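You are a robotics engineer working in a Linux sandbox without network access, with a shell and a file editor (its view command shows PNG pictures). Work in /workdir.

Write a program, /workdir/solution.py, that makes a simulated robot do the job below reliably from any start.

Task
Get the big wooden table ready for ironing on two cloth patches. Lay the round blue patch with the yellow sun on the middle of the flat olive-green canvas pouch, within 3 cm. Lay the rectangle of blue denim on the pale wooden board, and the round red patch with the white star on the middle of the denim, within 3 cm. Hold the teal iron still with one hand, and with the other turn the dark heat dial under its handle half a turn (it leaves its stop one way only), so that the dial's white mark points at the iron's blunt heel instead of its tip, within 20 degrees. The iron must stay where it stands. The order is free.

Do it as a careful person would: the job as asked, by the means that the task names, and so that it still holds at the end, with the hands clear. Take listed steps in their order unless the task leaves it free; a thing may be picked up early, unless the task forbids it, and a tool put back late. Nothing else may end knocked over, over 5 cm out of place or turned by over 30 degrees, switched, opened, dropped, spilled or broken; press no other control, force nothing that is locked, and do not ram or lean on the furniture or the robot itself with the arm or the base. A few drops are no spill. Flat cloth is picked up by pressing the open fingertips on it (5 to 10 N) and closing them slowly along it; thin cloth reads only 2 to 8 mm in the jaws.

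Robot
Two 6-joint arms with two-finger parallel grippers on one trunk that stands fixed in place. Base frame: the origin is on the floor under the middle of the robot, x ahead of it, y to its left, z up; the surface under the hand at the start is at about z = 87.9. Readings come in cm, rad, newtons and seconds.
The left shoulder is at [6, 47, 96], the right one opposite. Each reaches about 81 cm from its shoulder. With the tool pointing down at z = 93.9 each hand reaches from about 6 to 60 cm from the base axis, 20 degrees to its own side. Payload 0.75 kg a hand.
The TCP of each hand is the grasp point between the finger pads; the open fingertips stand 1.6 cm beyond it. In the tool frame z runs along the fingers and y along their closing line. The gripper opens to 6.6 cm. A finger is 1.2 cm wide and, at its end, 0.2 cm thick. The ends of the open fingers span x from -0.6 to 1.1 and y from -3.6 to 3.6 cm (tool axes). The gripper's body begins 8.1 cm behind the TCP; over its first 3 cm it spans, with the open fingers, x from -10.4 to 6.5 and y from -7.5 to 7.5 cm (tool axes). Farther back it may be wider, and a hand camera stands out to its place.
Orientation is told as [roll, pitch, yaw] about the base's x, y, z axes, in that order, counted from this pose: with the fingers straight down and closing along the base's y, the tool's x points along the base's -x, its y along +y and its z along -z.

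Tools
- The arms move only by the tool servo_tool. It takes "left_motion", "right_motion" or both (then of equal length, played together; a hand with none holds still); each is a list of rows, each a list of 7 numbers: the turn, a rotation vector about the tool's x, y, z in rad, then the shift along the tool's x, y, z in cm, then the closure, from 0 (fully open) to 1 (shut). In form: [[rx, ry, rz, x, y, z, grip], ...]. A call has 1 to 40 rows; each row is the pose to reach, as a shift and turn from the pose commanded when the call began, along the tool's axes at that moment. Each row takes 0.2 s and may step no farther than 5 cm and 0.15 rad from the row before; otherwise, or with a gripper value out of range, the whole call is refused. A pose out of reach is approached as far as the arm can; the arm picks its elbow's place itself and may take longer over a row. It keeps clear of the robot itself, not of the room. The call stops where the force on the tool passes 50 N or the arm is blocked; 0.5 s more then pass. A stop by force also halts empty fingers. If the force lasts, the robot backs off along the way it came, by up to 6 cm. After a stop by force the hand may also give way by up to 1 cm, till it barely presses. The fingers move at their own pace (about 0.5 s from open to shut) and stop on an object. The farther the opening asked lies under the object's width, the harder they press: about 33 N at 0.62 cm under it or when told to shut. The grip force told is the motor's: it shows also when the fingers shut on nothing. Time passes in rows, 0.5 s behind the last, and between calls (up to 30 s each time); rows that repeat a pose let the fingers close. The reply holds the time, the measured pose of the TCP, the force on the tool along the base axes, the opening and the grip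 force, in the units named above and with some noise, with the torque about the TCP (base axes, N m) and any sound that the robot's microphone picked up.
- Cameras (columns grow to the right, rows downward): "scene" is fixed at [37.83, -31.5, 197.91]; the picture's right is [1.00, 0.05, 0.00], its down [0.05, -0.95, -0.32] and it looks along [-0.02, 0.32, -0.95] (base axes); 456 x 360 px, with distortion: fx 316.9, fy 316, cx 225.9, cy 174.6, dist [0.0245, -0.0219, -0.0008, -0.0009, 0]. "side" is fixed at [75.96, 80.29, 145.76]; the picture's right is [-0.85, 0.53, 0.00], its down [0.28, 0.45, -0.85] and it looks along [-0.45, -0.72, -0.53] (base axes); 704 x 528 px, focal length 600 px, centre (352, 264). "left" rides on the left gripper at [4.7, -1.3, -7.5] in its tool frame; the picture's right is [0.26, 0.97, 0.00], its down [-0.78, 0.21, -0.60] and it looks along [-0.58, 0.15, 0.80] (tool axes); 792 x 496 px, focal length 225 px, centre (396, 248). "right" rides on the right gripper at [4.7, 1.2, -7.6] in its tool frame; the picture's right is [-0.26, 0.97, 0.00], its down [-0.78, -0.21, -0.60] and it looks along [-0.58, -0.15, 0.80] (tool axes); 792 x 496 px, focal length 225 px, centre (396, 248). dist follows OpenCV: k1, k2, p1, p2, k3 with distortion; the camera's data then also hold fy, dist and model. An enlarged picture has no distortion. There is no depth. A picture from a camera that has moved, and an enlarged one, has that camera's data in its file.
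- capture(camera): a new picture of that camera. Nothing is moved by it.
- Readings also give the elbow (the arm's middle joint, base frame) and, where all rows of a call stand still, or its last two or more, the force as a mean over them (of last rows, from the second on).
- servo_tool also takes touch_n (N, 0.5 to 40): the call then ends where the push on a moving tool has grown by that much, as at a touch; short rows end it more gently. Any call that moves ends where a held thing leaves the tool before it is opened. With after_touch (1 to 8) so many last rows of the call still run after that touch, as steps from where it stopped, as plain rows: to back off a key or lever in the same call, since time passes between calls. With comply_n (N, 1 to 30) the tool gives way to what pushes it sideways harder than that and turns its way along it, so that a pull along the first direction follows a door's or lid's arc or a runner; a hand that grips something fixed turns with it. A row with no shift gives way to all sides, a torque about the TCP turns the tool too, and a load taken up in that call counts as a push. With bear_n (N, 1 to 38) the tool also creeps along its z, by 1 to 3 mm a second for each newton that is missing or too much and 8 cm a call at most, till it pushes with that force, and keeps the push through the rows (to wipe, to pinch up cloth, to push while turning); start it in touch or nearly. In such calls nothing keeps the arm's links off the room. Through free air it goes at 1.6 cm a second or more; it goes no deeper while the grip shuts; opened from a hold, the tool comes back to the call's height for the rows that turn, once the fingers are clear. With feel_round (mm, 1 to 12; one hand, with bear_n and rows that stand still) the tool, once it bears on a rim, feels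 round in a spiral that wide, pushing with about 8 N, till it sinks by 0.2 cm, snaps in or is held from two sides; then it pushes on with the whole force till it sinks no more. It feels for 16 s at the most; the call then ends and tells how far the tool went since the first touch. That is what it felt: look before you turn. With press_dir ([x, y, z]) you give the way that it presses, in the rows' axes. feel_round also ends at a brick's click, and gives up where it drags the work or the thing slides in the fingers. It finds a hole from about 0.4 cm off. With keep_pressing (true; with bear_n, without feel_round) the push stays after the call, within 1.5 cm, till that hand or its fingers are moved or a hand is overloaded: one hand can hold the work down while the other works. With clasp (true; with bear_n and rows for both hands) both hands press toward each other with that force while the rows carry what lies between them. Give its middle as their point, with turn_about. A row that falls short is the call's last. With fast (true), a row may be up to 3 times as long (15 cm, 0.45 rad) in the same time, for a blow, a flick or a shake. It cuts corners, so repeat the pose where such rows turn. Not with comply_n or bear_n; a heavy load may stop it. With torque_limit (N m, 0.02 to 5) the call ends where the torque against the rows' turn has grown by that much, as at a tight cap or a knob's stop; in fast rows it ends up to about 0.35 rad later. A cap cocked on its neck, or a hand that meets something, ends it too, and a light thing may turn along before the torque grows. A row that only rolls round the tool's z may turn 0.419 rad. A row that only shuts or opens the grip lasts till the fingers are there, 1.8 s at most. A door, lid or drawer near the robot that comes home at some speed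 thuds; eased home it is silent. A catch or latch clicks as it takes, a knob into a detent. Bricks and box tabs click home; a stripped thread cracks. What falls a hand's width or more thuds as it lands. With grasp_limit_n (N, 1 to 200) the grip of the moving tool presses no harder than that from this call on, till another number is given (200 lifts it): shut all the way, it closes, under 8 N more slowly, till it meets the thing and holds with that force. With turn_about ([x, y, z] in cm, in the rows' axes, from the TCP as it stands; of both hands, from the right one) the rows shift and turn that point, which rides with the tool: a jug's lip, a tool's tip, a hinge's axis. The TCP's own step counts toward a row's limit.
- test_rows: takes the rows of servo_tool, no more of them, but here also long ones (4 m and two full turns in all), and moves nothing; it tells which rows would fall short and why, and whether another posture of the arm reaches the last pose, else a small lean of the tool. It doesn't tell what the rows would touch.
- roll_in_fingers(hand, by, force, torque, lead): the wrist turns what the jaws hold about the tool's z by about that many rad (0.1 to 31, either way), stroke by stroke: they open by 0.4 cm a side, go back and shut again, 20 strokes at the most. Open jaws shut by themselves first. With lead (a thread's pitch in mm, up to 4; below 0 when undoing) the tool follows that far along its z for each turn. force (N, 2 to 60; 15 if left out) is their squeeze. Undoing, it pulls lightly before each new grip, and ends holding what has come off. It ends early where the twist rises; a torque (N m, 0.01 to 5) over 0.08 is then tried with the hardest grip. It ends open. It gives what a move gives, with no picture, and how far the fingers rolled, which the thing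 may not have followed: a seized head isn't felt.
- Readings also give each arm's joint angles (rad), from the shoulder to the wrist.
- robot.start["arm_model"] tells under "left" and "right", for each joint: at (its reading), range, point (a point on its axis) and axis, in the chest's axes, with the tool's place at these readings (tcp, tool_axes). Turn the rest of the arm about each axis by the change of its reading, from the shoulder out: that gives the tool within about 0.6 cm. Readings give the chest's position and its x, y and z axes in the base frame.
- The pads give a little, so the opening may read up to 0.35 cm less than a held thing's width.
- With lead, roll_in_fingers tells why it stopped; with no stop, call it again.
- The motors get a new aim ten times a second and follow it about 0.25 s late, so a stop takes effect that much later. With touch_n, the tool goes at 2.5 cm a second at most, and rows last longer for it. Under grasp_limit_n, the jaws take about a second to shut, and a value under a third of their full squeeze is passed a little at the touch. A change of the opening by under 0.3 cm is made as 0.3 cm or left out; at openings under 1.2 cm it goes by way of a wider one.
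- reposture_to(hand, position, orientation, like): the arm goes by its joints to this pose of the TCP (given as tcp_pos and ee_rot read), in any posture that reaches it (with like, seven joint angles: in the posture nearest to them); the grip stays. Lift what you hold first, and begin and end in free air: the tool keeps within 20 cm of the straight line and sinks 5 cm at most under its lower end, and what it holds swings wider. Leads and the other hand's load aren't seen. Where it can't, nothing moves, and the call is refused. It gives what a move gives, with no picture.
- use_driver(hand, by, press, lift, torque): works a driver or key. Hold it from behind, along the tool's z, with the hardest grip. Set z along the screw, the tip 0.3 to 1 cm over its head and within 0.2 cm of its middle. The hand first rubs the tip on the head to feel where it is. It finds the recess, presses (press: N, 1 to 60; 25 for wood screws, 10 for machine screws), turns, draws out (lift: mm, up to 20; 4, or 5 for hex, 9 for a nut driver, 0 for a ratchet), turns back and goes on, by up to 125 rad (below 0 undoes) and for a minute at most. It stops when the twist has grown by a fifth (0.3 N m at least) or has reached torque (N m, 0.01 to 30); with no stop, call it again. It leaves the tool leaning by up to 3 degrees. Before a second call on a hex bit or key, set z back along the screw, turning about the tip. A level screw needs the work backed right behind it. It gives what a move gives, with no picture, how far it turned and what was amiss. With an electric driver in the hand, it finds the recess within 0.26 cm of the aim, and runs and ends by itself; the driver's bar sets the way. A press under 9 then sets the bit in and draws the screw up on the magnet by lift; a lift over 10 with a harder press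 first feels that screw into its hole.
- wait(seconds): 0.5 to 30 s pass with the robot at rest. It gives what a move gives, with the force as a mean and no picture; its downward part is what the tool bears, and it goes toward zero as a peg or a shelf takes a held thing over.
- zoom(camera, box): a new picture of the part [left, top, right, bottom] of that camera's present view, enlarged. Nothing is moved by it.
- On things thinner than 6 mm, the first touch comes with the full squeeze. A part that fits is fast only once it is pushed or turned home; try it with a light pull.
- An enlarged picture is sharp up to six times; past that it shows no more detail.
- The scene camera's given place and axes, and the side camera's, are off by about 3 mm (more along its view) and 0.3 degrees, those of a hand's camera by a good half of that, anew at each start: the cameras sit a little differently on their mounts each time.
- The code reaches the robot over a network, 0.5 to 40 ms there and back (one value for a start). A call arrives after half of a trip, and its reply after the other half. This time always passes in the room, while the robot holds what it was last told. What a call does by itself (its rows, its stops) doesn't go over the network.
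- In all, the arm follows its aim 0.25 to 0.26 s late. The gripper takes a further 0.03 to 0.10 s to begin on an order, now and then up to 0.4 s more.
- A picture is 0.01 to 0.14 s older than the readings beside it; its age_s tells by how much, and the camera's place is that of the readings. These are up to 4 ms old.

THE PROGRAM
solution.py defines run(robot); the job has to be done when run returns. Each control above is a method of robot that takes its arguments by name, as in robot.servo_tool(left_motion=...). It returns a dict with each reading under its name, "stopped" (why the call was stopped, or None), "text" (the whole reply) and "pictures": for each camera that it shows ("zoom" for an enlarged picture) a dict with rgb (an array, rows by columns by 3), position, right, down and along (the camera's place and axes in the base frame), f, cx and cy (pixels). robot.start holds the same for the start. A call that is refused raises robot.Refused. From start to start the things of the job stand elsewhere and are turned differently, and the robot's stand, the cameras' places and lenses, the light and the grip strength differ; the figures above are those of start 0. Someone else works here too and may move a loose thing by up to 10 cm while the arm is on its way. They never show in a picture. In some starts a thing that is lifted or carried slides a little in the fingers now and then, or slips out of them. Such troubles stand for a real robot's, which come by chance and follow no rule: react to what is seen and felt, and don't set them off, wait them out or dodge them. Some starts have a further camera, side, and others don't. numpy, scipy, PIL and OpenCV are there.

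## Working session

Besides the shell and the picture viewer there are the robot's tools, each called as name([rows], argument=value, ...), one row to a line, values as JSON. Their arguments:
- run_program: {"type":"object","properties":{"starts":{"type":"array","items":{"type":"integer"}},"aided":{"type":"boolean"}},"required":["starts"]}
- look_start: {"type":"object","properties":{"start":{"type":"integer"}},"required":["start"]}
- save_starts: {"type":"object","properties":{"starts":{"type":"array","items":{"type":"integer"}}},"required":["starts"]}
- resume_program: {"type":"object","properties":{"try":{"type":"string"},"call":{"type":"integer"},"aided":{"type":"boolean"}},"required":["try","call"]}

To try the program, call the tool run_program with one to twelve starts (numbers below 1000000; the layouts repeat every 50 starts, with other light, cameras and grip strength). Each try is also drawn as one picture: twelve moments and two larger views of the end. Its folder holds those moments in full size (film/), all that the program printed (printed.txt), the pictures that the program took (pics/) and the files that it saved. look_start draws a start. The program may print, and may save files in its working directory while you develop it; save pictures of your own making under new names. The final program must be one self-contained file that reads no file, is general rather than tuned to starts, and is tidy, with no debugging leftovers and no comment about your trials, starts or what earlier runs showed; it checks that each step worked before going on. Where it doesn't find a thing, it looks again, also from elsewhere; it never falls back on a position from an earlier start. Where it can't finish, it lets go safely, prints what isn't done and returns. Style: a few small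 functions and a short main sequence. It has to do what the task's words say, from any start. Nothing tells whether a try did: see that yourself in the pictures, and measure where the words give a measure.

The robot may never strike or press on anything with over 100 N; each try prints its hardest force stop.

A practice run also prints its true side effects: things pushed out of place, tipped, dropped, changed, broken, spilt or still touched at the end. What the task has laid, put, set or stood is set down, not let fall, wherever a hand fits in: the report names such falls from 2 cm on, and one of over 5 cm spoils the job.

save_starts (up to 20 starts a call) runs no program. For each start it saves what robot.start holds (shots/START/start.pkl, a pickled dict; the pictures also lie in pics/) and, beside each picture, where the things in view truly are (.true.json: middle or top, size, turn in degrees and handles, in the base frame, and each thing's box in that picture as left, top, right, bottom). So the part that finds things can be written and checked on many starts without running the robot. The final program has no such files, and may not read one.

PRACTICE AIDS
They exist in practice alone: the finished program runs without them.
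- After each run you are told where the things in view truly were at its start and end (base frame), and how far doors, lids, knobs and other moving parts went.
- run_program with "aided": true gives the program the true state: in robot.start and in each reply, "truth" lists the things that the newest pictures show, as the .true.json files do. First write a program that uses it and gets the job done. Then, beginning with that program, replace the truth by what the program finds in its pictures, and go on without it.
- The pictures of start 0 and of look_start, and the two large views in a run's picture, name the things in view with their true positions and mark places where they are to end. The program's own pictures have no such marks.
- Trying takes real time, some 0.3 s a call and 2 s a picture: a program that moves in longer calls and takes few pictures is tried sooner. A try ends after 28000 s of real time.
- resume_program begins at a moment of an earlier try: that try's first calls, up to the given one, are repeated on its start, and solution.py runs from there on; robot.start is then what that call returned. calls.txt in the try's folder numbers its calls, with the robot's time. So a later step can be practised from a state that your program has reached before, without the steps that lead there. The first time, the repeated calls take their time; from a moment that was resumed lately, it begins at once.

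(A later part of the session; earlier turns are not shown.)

run_program(starts=[42,43,44,45,46,47,48,49,237,510,524,551])

```text
start 42: the program ran to its end; ended at 615 s after 347 calls; force stops 0; side effects: none; picture: runs/087_start42/film.png
truly, at the start (base frame, cm): iron-on patch middle [36.4, 19.2, 88.4], turned 76.0 degrees; stiff canvas pouch middle [47.7, 40.5, 89.3], turned 79.0 degrees; stiffened denim cuff middle [42.2, -39.3, 88.4], turned -143.0 degrees; sanded sign board middle [60.7, -35.1, 89.3], turned -85.0 degrees; sew-on patch middle [42.3, -22.9, 88.4], turned -6.0 degrees; iron middle [54.8, -1.2, 95.8], turned 119.0 degrees; iron heat dial middle [54.1, 0.1, 96.2], turned to 0.0 degrees (shut 0.0, open 270.0)
truly, at the end (base frame, cm): iron-on patch middle [48.1, 40.8, 90.4], turned 137.0 degrees; stiff canvas pouch middle [47.7, 40.5, 89.3], turned 79.0 degrees; stiffened denim cuff middle [60.5, -35.5, 90.4], turned -137.0 degrees; sanded sign board middle [60.7, -35.1, 89.3], turned -85.0 degrees; sew-on patch middle [60.8, -35.8, 90.7], turned -42.0 degrees; iron middle [53.5, -1.7, 95.8], turned 114.0 degrees; iron heat dial middle [52.9, -0.3, 96.2], turned to 180.1 degrees (shut 0.0, open 270.0)
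truly, parts that move: iron heat dial turns from 0 (shut) to 270 (open) degrees: 0 at the start, 0 to 180.3 on the way, 180.1 at the end; bobbin winder power switch turns from 0 (shut) to 90 (open) degrees: 0 at the start, 0 to 0 on the way, 0 at the end; bobbin winder start button slides from 0 (shut) to 4 (open) mm: -0 at the start, -0 to -0 on the way, -0 at the end
The table is ready for ironing.

start 43: the program ran to its end; ended at 641 s after 345 calls; force stops 0; side effects: none; picture: runs/087_start43/film.png
truly, at the start (base frame, cm): iron-on patch middle [41.1, 34.1, 88.4], turned -169.0 degrees; stiff canvas pouch middle [53.5, 26.5, 89.2], turned 82.0 degrees; stiffened denim cuff middle [34.0, -44.8, 88.4], turned 73.0 degrees; sanded sign board middle [48.9, -20.8, 89.2], turned 176.0 degrees; sew-on patch middle [29.7, -16.6, 88.4], turned 49.0 degrees; iron middle [36.3, 2.3, 95.8], turned -38.0 degrees; iron heat dial middle [37.5, 1.4, 96.1], turned to 0.0 degrees (shut 0.0, open 270.0)
truly, at the end (base frame, cm): iron-on patch middle [53.5, 26.1, 90.4], turned -169.0 degrees; stiff canvas pouch middle [53.5, 26.5, 89.2], turned 82.0 degrees; stiffened denim cuff middle [49.3, -20.7, 90.4], turned 118.0 degrees; sanded sign board middle [48.9, -20.8, 89.2], turned 176.0 degrees; sew-on patch middle [49.7, -21.3, 90.7], turned 39.0 degrees; iron middle [36.3, 2.4, 95.8], turned -37.0 degrees; iron heat dial middle [37.5, 1.5, 96.1], turned to 180.2 degrees (shut 0.0, open 270.0)
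truly, parts that move: iron heat dial turns from 0 (shut) to 270 (open) degrees: 0 at the start, 0 to 180.5 on the way, 180.2 at the end; yarn winder crank turns from 0 (shut) to 360 (open) degrees: 0 at the start, 0 to 0 on the way, 0 at the end
The table is ready for ironing.

start 44: the program ran to its end; ended at 579 s after 284 calls; force stops 0; side effects: none; picture: runs/087_start44/film.png
truly, at the start (base frame, cm): iron-on patch middle [37.6, 18.5, 88.7], turned -22.0 degrees; stiff canvas pouch middle [53.5, 35.5, 89.6], turned -176.0 degrees; stiffened denim cuff middle [34.7, -26.0, 88.7], turned 70.0 degrees; sanded sign board middle [56.0, -32.3, 89.6], turned -94.0 degrees; sew-on patch middle [36.8, -16.5, 88.7], turned -95.0 degrees; iron middle [45.2, 2.0, 96.2], turned -166.0 degrees; iron heat dial middle [43.8, 1.7, 96.5], turned to 0.0 degrees (shut 0.0, open 270.0)
truly, at the end (base frame, cm): iron-on patch middle [53.8, 35.7, 90.7], turned 28.0 degrees; stiff canvas pouch middle [53.5, 35.5, 89.6], turned -176.0 degrees; stiffened denim cuff middle [55.7, -32.6, 90.7], turned 76.0 degrees; sanded sign board middle [56.0, -32.3, 89.6], turned -94.0 degrees; sew-on patch middle [56.1, -32.7, 91.0], turned -122.0 degrees; iron middle [45.0, 2.3, 96.2], turned -164.0 degrees; iron heat dial middle [43.6, 1.9, 96.5], turned to 180.2 degrees (shut 0.0, open 270.0)
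truly, parts that move: iron heat dial turns from 0 (shut) to 270 (open) degrees: 0 at the start, 0 to 180.3 on the way, 180.2 at the end; yarn winder crank turns from 0 (shut) to 360 (open) degrees: 0 at the start, 0 to 0 on the way, 0 at the end; bobbin winder start button slides from 0 (shut) to 4 (open) mm: -0 at the start, -0 to -0 on the way, -0 at the end
The table is ready for ironing.

start 45: the program ran to its end; ended at 620 s after 336 calls; force stops 0; side effects: none; picture: runs/087_start45/film.png
truly, at the start (base frame, cm): iron-on patch middle [27.8, 40.1, 88.7], turned -10.0 degrees; stiff canvas pouch middle [44.8, 40.9, 89.6], turned 61.0 degrees; stiffened denim cuff middle [43.3, -22.3, 88.7], turned -176.0 degrees; sanded sign board middle [58.1, -18.7, 89.6], turned -84.0 degrees; sew-on patch middle [34.7, -6.2, 88.7], turned 125.0 degrees; iron middle [53.3, 9.9, 96.2], turned 105.0 degrees; iron heat dial middle [52.9, 11.3, 96.5], turned to 0.0 degrees (shut 0.0, open 270.0)
truly, at the end (base frame, cm): iron-on patch middle [44.7, 41.0, 90.7], turned -14.0 degrees; stiff canvas pouch middle [44.8, 40.9, 89.6], turned 61.0 degrees; stiffened denim cuff middle [58.3, -18.3, 90.7], turned 178.0 degrees; sanded sign board middle [58.1, -18.7, 89.6], turned -84.0 degrees; sew-on patch middle [58.5, -18.5, 91.0], turned 103.0 degrees; iron middle [53.2, 9.7, 96.2], turned 106.0 degrees; iron heat dial middle [52.8, 11.2, 96.5], turned to 180.2 degrees (shut 0.0, open 270.0)
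truly, parts that move: iron heat dial turns from 0 (shut) to 270 (open) degrees: 0 at the start, 0 to 180.5 on the way, 180.2 at the end; yarn winder crank turns from 0 (shut) to 360 (open) degrees: 0 at the start, 0 to 0 on the way, 0 at the end; yarn winder spindle turns from 0 (shut) to 360 (open) degrees: 0 at the start, 0 to 0 on the way, 0 at the end
The table is ready for ironing.

start 46: the program ran to its end; ended at 575 s after 309 calls; force stops 0; side effects: none; picture: runs/087_start46/film.png
truly, at the start (base frame, cm): iron-on patch middle [32.0, 23.0, 88.5], turned -131.0 degrees; stiff canvas pouch middle [46.3, 28.5, 89.4], turned 90.0 degrees; stiffened denim cuff middle [34.6, -33.9, 88.5], turned -21.0 degrees; sanded sign board middle [48.9, -24.7, 89.4], turned -90.0 degrees; sew-on patch middle [31.9, -17.0, 88.5], turned 1.0 degrees; iron middle [40.9, 5.0, 96.0], turned -161.0 degrees; iron heat dial middle [39.5, 4.6, 96.3], turned to 0.0 degrees (shut 0.0, open 270.0); leather label middle [59.2, 49.8, 88.5], turned -90.0 degrees; leather label middle [59.1, 41.3, 88.5], turned -88.0 degrees; leather label middle [59.2, 58.3, 88.5], turned -90.0 degrees
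truly, at the end (base frame, cm): iron-on patch middle [46.5, 28.4, 90.5], turned -134.0 degrees; stiff canvas pouch middle [46.3, 28.5, 89.4], turned 90.0 degrees; stiffened denim cuff middle [49.3, -24.4, 90.5], turned 0.0 degrees; sanded sign board middle [48.9, -24.7, 89.4], turned -90.0 degrees; sew-on patch middle [49.4, -24.3, 90.8], turned -20.0 degrees; iron middle [40.9, 4.3, 96.0], turned -164.0 degrees; iron heat dial middle [39.5, 3.9, 96.3], turned to 180.3 degrees (shut 0.0, open 270.0)
truly, parts that move: iron heat dial turns from 0 (shut) to 270 (open) degrees: 0 at the start, 0 to 180.7 on the way, 180.3 at the end
The table is ready for ironing.

start 47: the program ran to its end; ended at 563 s after 285 calls; force stops 0; side effects: none; picture: runs/087_start47/film.png
truly, at the start (base frame, cm): iron-on patch middle [32.7, 31.0, 88.7], turned 63.0 degrees; stiff canvas pouch middle [47.8, 32.6, 89.6], turned -78.0 degrees; stiffened denim cuff middle [29.3, -35.6, 88.7], turned -5.0 degrees; sanded sign board middle [46.3, -26.5, 89.6], turned -92.0 degrees; sew-on patch middle [28.5, -19.8, 88.7], turned 163.0 degrees; iron middle [32.4, 4.3, 96.2], turned 95.0 degrees; iron heat dial middle [32.3, 5.8, 96.5], turned to 0.0 degrees (shut 0.0, open 270.0)
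truly, at the end (base frame, cm): iron-on patch middle [48.2, 32.9, 90.7], turned 70.0 degrees; stiff canvas pouch middle [47.8, 32.6, 89.6], turned -78.0 degrees; stiffened denim cuff middle [46.3, -26.9, 90.7], turned 1.0 degrees; sanded sign board middle [46.3, -26.5, 89.6], turned -92.0 degrees; sew-on patch middle [46.6, -26.9, 91.0], turned 146.0 degrees; iron middle [32.2, 4.1, 96.2], turned 95.0 degrees; iron heat dial middle [32.1, 5.6, 96.5], turned to 179.9 degrees (shut 0.0, open 270.0)
truly, parts that move: iron heat dial turns from 0 (shut) to 270 (open) degrees: 0 at the start, 0 to 179.9 on the way, 179.9 at the end; yarn winder crank turns from 0 (shut) to 360 (open) degrees: 0 at the start, 0 to 0 on the way, 0 at the end
The table is ready for ironing.

start 48: the program ran to its end; ended at 597 s after 343 calls; force stops 0; side effects: none; picture: runs/087_start48/film.png
truly, at the start (base frame, cm): iron-on patch middle [36.7, 32.6, 88.7], turned 163.0 degrees; stiff canvas pouch middle [50.7, 47.6, 89.6], turned 70.0 degrees; stiffened denim cuff middle [32.9, -31.2, 88.7], turned 92.0 degrees; sanded sign board middle [49.8, -24.1, 89.6], turned -95.0 degrees; sew-on patch middle [33.0, -12.1, 88.7], turned -118.0 degrees; iron middle [47.0, 15.9, 96.1], turned -94.0 degrees; iron heat dial middle [47.0, 14.4, 96.5], turned to 0.0 degrees (shut 0.0, open 270.0); yarn core middle [61.5, -45.7, 91.1], turned -94.0 degrees; thread cone middle [63.1, -52.8, 94.3], turned -144.0 degrees; yarn core middle [61.9, -39.7, 91.1], turned -94.0 degrees; yarn core middle [62.3, -33.7, 91.1], turned -94.0 degrees
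truly, at the end (base frame, cm): iron-on patch middle [51.5, 48.1, 90.7], turned 177.0 degrees; stiff canvas pouch middle [50.7, 47.6, 89.6], turned 70.0 degrees; stiffened denim cuff middle [50.0, -24.6, 90.7], turned 126.0 degrees; sanded sign board middle [49.9, -24.1, 89.6], turned -95.0 degrees; sew-on patch middle [50.4, -24.8, 91.0], turned -151.0 degrees; iron middle [46.6, 15.8, 96.1], turned -90.0 degrees; iron heat dial middle [46.6, 14.3, 96.5], turned to 180.1 degrees (shut 0.0, open 270.0)
truly, parts that move: iron heat dial turns from 0 (shut) to 270 (open) degrees: 0 at the start, 0 to 181.1 on the way, 180.1 at the end; yarn winder crank turns from 0 (shut) to 360 (open) degrees: 0 at the start, 0 to 0 on the way, 0 at the end; arbor press ram slides from 0 (shut) to 61 (open) mm: -0 at the start, -0 to -0 on the way, -0 at the end
Setback: the denim is not where it was.
The table is ready for ironing.

start 49: the program ran to its end; ended at 706 s after 354 calls; force stops 0; side effects: none; picture: runs/087_start49/film.png
truly, at the start (base frame, cm): iron-on patch middle [33.5, 29.4, 88.4], turned -1.0 degrees; stiff canvas pouch middle [47.7, 31.4, 89.2], turned -175.0 degrees; stiffened denim cuff middle [35.3, -39.2, 88.4], turned -48.0 degrees; sanded sign board middle [53.8, -24.2, 89.2], turned -86.0 degrees; sew-on patch middle [38.1, -20.9, 88.4], turned -96.0 degrees; iron middle [29.6, 5.4, 95.8], turned -92.0 degrees; iron heat dial middle [29.6, 3.9, 96.1], turned to 0.0 degrees (shut 0.0, open 270.0); leather label middle [58.9, 50.8, 88.4], turned -86.0 degrees; leather label middle [59.5, 42.3, 88.4], turned -84.0 degrees; leather label middle [58.4, 59.3, 88.4], turned -86.0 degrees
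truly, at the end (base frame, cm): iron-on patch middle [48.1, 31.2, 90.4], turned -25.0 degrees; stiff canvas pouch middle [47.7, 31.4, 89.2], turned -175.0 degrees; stiffened denim cuff middle [53.7, -24.7, 90.4], turned -49.0 degrees; sanded sign board middle [53.8, -24.2, 89.2], turned -86.0 degrees; sew-on patch middle [53.9, -25.0, 90.7], turned -105.0 degrees; iron middle [29.5, 5.3, 95.8], turned -90.0 degrees; iron heat dial middle [29.5, 3.9, 96.1], turned to 179.8 degrees (shut 0.0, open 270.0)
truly, parts that move: iron heat dial turns from 0 (shut) to 270 (open) degrees: 0 at the start, 0 to 184.5 on the way, 179.8 at the end
Setback: the blue patch is not where it was.
The table is ready for ironing.

start 237: the program ran to its end; ended at 697 s after 363 calls; force stops 0; side effects: none; picture: runs/087_start237/film.png
truly, at the start (base frame, cm): iron-on patch middle [43.9, 22.2, 87.6], turned -45.0 degrees; stiff canvas pouch middle [57.6, 35.1, 88.5], turned 90.0 degrees; stiffened denim cuff middle [40.9, -40.0, 87.6], turned 3.0 degrees; sanded sign board middle [56.3, -33.7, 88.5], turned 83.0 degrees; sew-on patch middle [35.9, -24.1, 87.6], turned 6.0 degrees; iron middle [45.6, -2.0, 95.1], turned 120.0 degrees; iron heat dial middle [44.8, -0.7, 95.4], turned to 0.0 degrees (shut 0.0, open 270.0)
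truly, at the end (base frame, cm): iron-on patch middle [57.4, 35.6, 89.6], turned -13.0 degrees; stiff canvas pouch middle [57.6, 35.1, 88.5], turned 90.0 degrees; stiffened denim cuff middle [56.2, -34.5, 89.6], turned 34.0 degrees; sanded sign board middle [56.3, -33.7, 88.5], turned 83.0 degrees; sew-on patch middle [56.6, -34.9, 89.9], turned -18.0 degrees; iron middle [45.0, -2.2, 95.1], turned 118.0 degrees; iron heat dial middle [44.3, -0.9, 95.4], turned to 180.3 degrees (shut 0.0, open 270.0)
truly, parts that move: iron heat dial turns from 0 (shut) to 270 (open) degrees: 0 at the start, 0 to 180.7 on the way, 180.3 at the end; yarn winder crank turns from 0 (shut) to 360 (open) degrees: 0 at the start, 0 to 0 on the way, 0 at the end
The table is ready for ironing.

start 510: the program ran to its end; ended at 652 s after 342 calls; force stops 0; side effects: none; picture: runs/087_start510/film.png
truly, at the start (base frame, cm): iron-on patch middle [40.7, 34.1, 88.9], turned -121.0 degrees; stiff canvas pouch middle [57.4, 33.7, 89.7], turned -105.0 degrees; stiffened denim cuff middle [34.4, -28.1, 88.9], turned 176.0 degrees; sanded sign board middle [50.4, -27.2, 89.7], turned -96.0 degrees; sew-on patch middle [37.8, -15.0, 88.9], turned 7.0 degrees; iron middle [41.1, 4.1, 96.3], turned 82.0 degrees; iron heat dial middle [41.4, 5.6, 96.6], turned to 0.0 degrees (shut 0.0, open 270.0); yarn core middle [61.9, -50.7, 91.2], turned -96.0 degrees; yarn core middle [62.6, -44.7, 91.2], turned -96.0 degrees; thread cone middle [63.1, -57.8, 94.5], turned -147.0 degrees; yarn core middle [63.3, -38.7, 91.2], turned -96.0 degrees
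truly, at the end (base frame, cm): iron-on patch middle [57.7, 33.9, 90.9], turned -108.0 degrees; stiff canvas pouch middle [57.4, 33.7, 89.7], turned -105.0 degrees; stiffened denim cuff middle [50.2, -27.6, 90.9], turned -128.0 degrees; sanded sign board middle [50.4, -27.2, 89.7], turned -96.0 degrees; sew-on patch middle [50.3, -27.8, 91.2], turned -16.0 degrees; iron middle [41.2, 3.9, 96.3], turned 83.0 degrees; iron heat dial middle [41.3, 5.3, 96.6], turned to 180.1 degrees (shut 0.0, open 270.0)
truly, parts that move: iron heat dial turns from 0 (shut) to 270 (open) degrees: 0 at the start, 0 to 180.3 on the way, 180.1 at the end; yarn winder crank turns from 0 (shut) to 360 (open) degrees: 0 at the start, 0 to 0 on the way, 0 at the end
The table is ready for ironing.

start 524: the program ran to its end; ended at 590 s after 310 calls; force stops 0; side effects: none; picture: runs/087_start524/film.png
truly, at the start (base frame, cm): iron-on patch middle [37.6, 26.3, 87.7], turned 64.0 degrees; stiff canvas pouch middle [57.3, 35.6, 88.5], turned -74.0 degrees; stiffened denim cuff middle [40.3, -38.6, 87.7], turned -121.0 degrees; sanded sign board middle [61.4, -25.7, 88.5], turned -88.0 degrees; sew-on patch middle [44.5, -15.4, 87.7], turned -171.0 degrees; iron middle [58.7, 4.8, 95.1], turned 90.0 degrees; iron heat dial middle [58.7, 6.3, 95.4], turned to 0.0 degrees (shut 0.0, open 270.0)
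truly, at the end (base frame, cm): iron-on patch middle [57.8, 36.0, 89.7], turned 84.0 degrees; stiff canvas pouch middle [57.3, 35.6, 88.5], turned -74.0 degrees; stiffened denim cuff middle [61.8, -25.6, 89.7], turned -91.0 degrees; sanded sign board middle [61.4, -25.7, 88.5], turned -88.0 degrees; sew-on patch middle [62.1, -26.0, 90.0], turned 176.0 degrees; iron middle [60.3, 3.9, 95.1], turned 79.0 degrees; iron heat dial middle [60.6, 5.4, 95.4], turned to 180.1 degrees (shut 0.0, open 270.0)
truly, parts that move: iron heat dial turns from 0 (shut) to 270 (open) degrees: 0 at the start, 0 to 180.2 on the way, 180.1 at the end; yarn winder crank turns from 0 (shut) to 360 (open) degrees: 0 at the start, 0 to 0 on the way, 0 at the end
The table is ready for ironing.

start 551: the program ran to its end; ended at 573 s after 297 calls; force stops 0; side effects: none; picture: runs/087_start551/film.png
truly, at the start (base frame, cm): iron-on patch middle [38.5, 37.0, 88.7], turned 4.0 degrees; stiff canvas pouch middle [55.0, 40.5, 89.5], turned 42.0 degrees; stiffened denim cuff middle [32.6, -41.9, 88.7], turned 114.0 degrees; sanded sign board middle [50.7, -30.7, 89.5], turned 81.0 degrees; sew-on patch middle [34.9, -8.7, 88.7], turned -23.0 degrees; iron middle [48.3, 6.0, 96.1], turned -15.0 degrees; iron heat dial middle [49.7, 5.7, 96.4], turned to 0.0 degrees (shut 0.0, open 270.0); yarn core middle [66.9, -47.0, 91.0], turned -93.0 degrees; yarn core middle [66.5, -53.0, 91.0], turned -93.0 degrees
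truly, at the end (base frame, cm): iron-on patch middle [55.9, 40.9, 90.7], turned 3.0 degrees; stiff canvas pouch middle [55.0, 40.5, 89.5], turned 42.0 degrees; stiffened denim cuff middle [50.3, -30.8, 90.7], turned 116.0 degrees; sanded sign board middle [50.7, -30.7, 89.5], turned 81.0 degrees; sew-on patch middle [50.0, -31.3, 91.0], turned -73.0 degrees; iron middle [48.2, 5.6, 96.1], turned -16.0 degrees; iron heat dial middle [49.7, 5.2, 96.4], turned to 180.2 degrees (shut 0.0, open 270.0)
truly, parts that move: iron heat dial turns from 0 (shut) to 270 (open) degrees: 0 at the start, 0 to 181.1 on the way, 180.2 at the end; foil press ram slides from 0 (shut) to 61 (open) mm: -0 at the start, -0 to -0 on the way, -0 at the end; bobbin winder start button slides from 0 (shut) to 4 (open) mm: -0 at the start, -0 to -0 on the way, -0 at the end; bobbin winder power switch turns from 0 (shut) to 90 (open) degrees: 0 at the start, 0 to 0 on the way, 0 at the end; yarn winder crank turns from 0 (shut) to 360 (open) degrees: 0 at the start, 0 to 0 on the way, 0 at the end; yarn winder spindle turns from 0 (shut) to 360 (open) degrees: 0 at the start, 0 to 0 on the way, 0 at the end
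The table is ready for ironing.
```

```bash
cd /workdir; cmp solution.py runs/087_start42/solution.py && echo "solution.py is the tested one"; python3 - <<'E'
import numpy as np,glob,cv2
# blue, pouch, denim, board, red, iron0, iron1
D={42:[(48.1,40.8),(47.7,40.5),(60.5,-35.5),(60.7,-35.1),(60.8,-35.8),(54.8,-1.2),(53.5,-1.7)],
43:[(53.5,26.1),(53.5,26.5),(49.3,-20.7),(48.9,-20.8),(49.7,-21.3),(36.3,2.3),(36.3,2.4)],
44:[(53.8,35.7),(53.5,35.5),(55.7,-32.6),(56,-32.3),(56.1,-32.7),(45.2,2),(45,2.3)],
45:[(44.7,41),(44.8,40.9),(58.3,-18.3),(58.1,-18.7),(58.5,-18.5),(53.3,9.9),(53.2,9.7)],
46:[(46.5,28.4),(46.3,28.5),(49.3,-24.4),(48.9,-24.7),(49.4,-24.3),(40.9,5),(40.9,4.3)],
47:[(48.2,32.9),(47.8,32.6),(46.3,-26.9),(46.3,-26.5),(46.6,-26.9),(32.4,4.3),(32.2,4.1)],
48:[(51.5,48.1),(50.7,47.6),(50,-24.6),(49.9,-24.1),(50.4,-24.8),(47,15.9),(46.6,15.8)],
49:[(48.1,31.2),(47.7,31.4),(53.7,-24.7),(53.8,-24.2),(53.9,-25),(29.6,5.4),(29.5,5.3)],
237:[(57.4,35.6),(57.6,35.1),(56.2,-34.5),(56.3,-33.7),(56.6,-34.9),(45.6,-2),(45,-2.2)],
510:[(57.7,33.9),(57.4,33.7),(50.2,-27.6),(50.4,-27.2),(50.3,-27.8),(41.1,4.1),(41.2,3.9)],
524:[(57.8,36),(57.3,35.6),(61.8,-25.6),(61.4,-25.7),(62.1,-26),(58.7,4.8),(60.3,3.9)],
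551:[(55.9,40.9),(55,40.5),(50.3,-30.8),(50.7,-30.7),(50,-31.3),(48.3,6),(48.2,5.6)]}
A=np.array(list(D.values())); n=lambda i,j:np.linalg.norm(A[:,i]-A[:,j],axis=1).max().round(2)
print('worst: blue',n(0,1),'denim',n(2,3),'red',n(4,2),'iron',n(5,6))
ims=[]
def add(f,t):
    im=cv2.resize(cv2.imread(f),(380,300)); cv2.putText(im,t,(4,18),0,.6,(255,0,255),2); ims.append(im)
for k in D: add(sorted(glob.glob(f'runs/087_start{k}/pics/*_scene.png'))[-1],f'{k} end')
for k,i in ((48,4),(49,3)):
    F=sorted(glob.glob(f'runs/087_start{k}/pics/*_scene.png')); add(F[i],f'{k} before'); add(F[i+1],f'{k} after setback')
cv2.imwrite('dev/v.png',np.vstack([np.hstack(ims[i:i+4]) for i in range(0,16,4)]))
E
```

```text
solution.py is the tested one
worst: blue 0.98 denim 0.81 red 0.72 iron 1.84
```

View /workdir/dev/v.png

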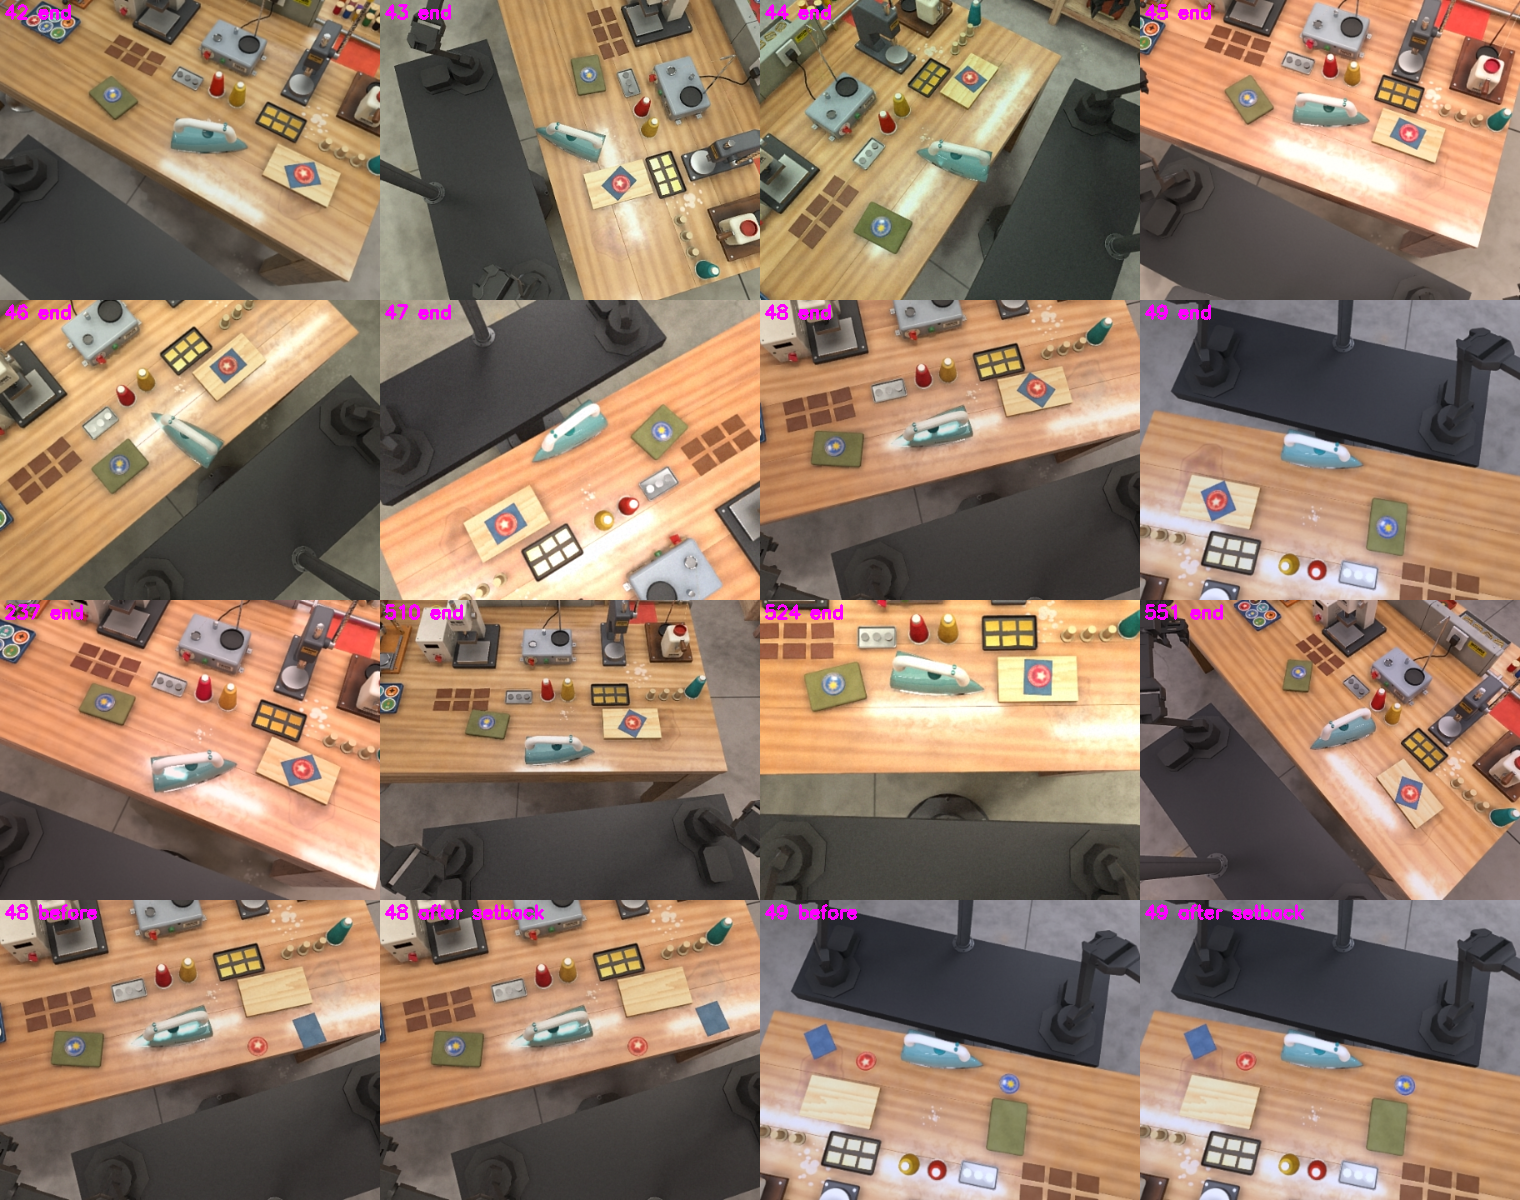

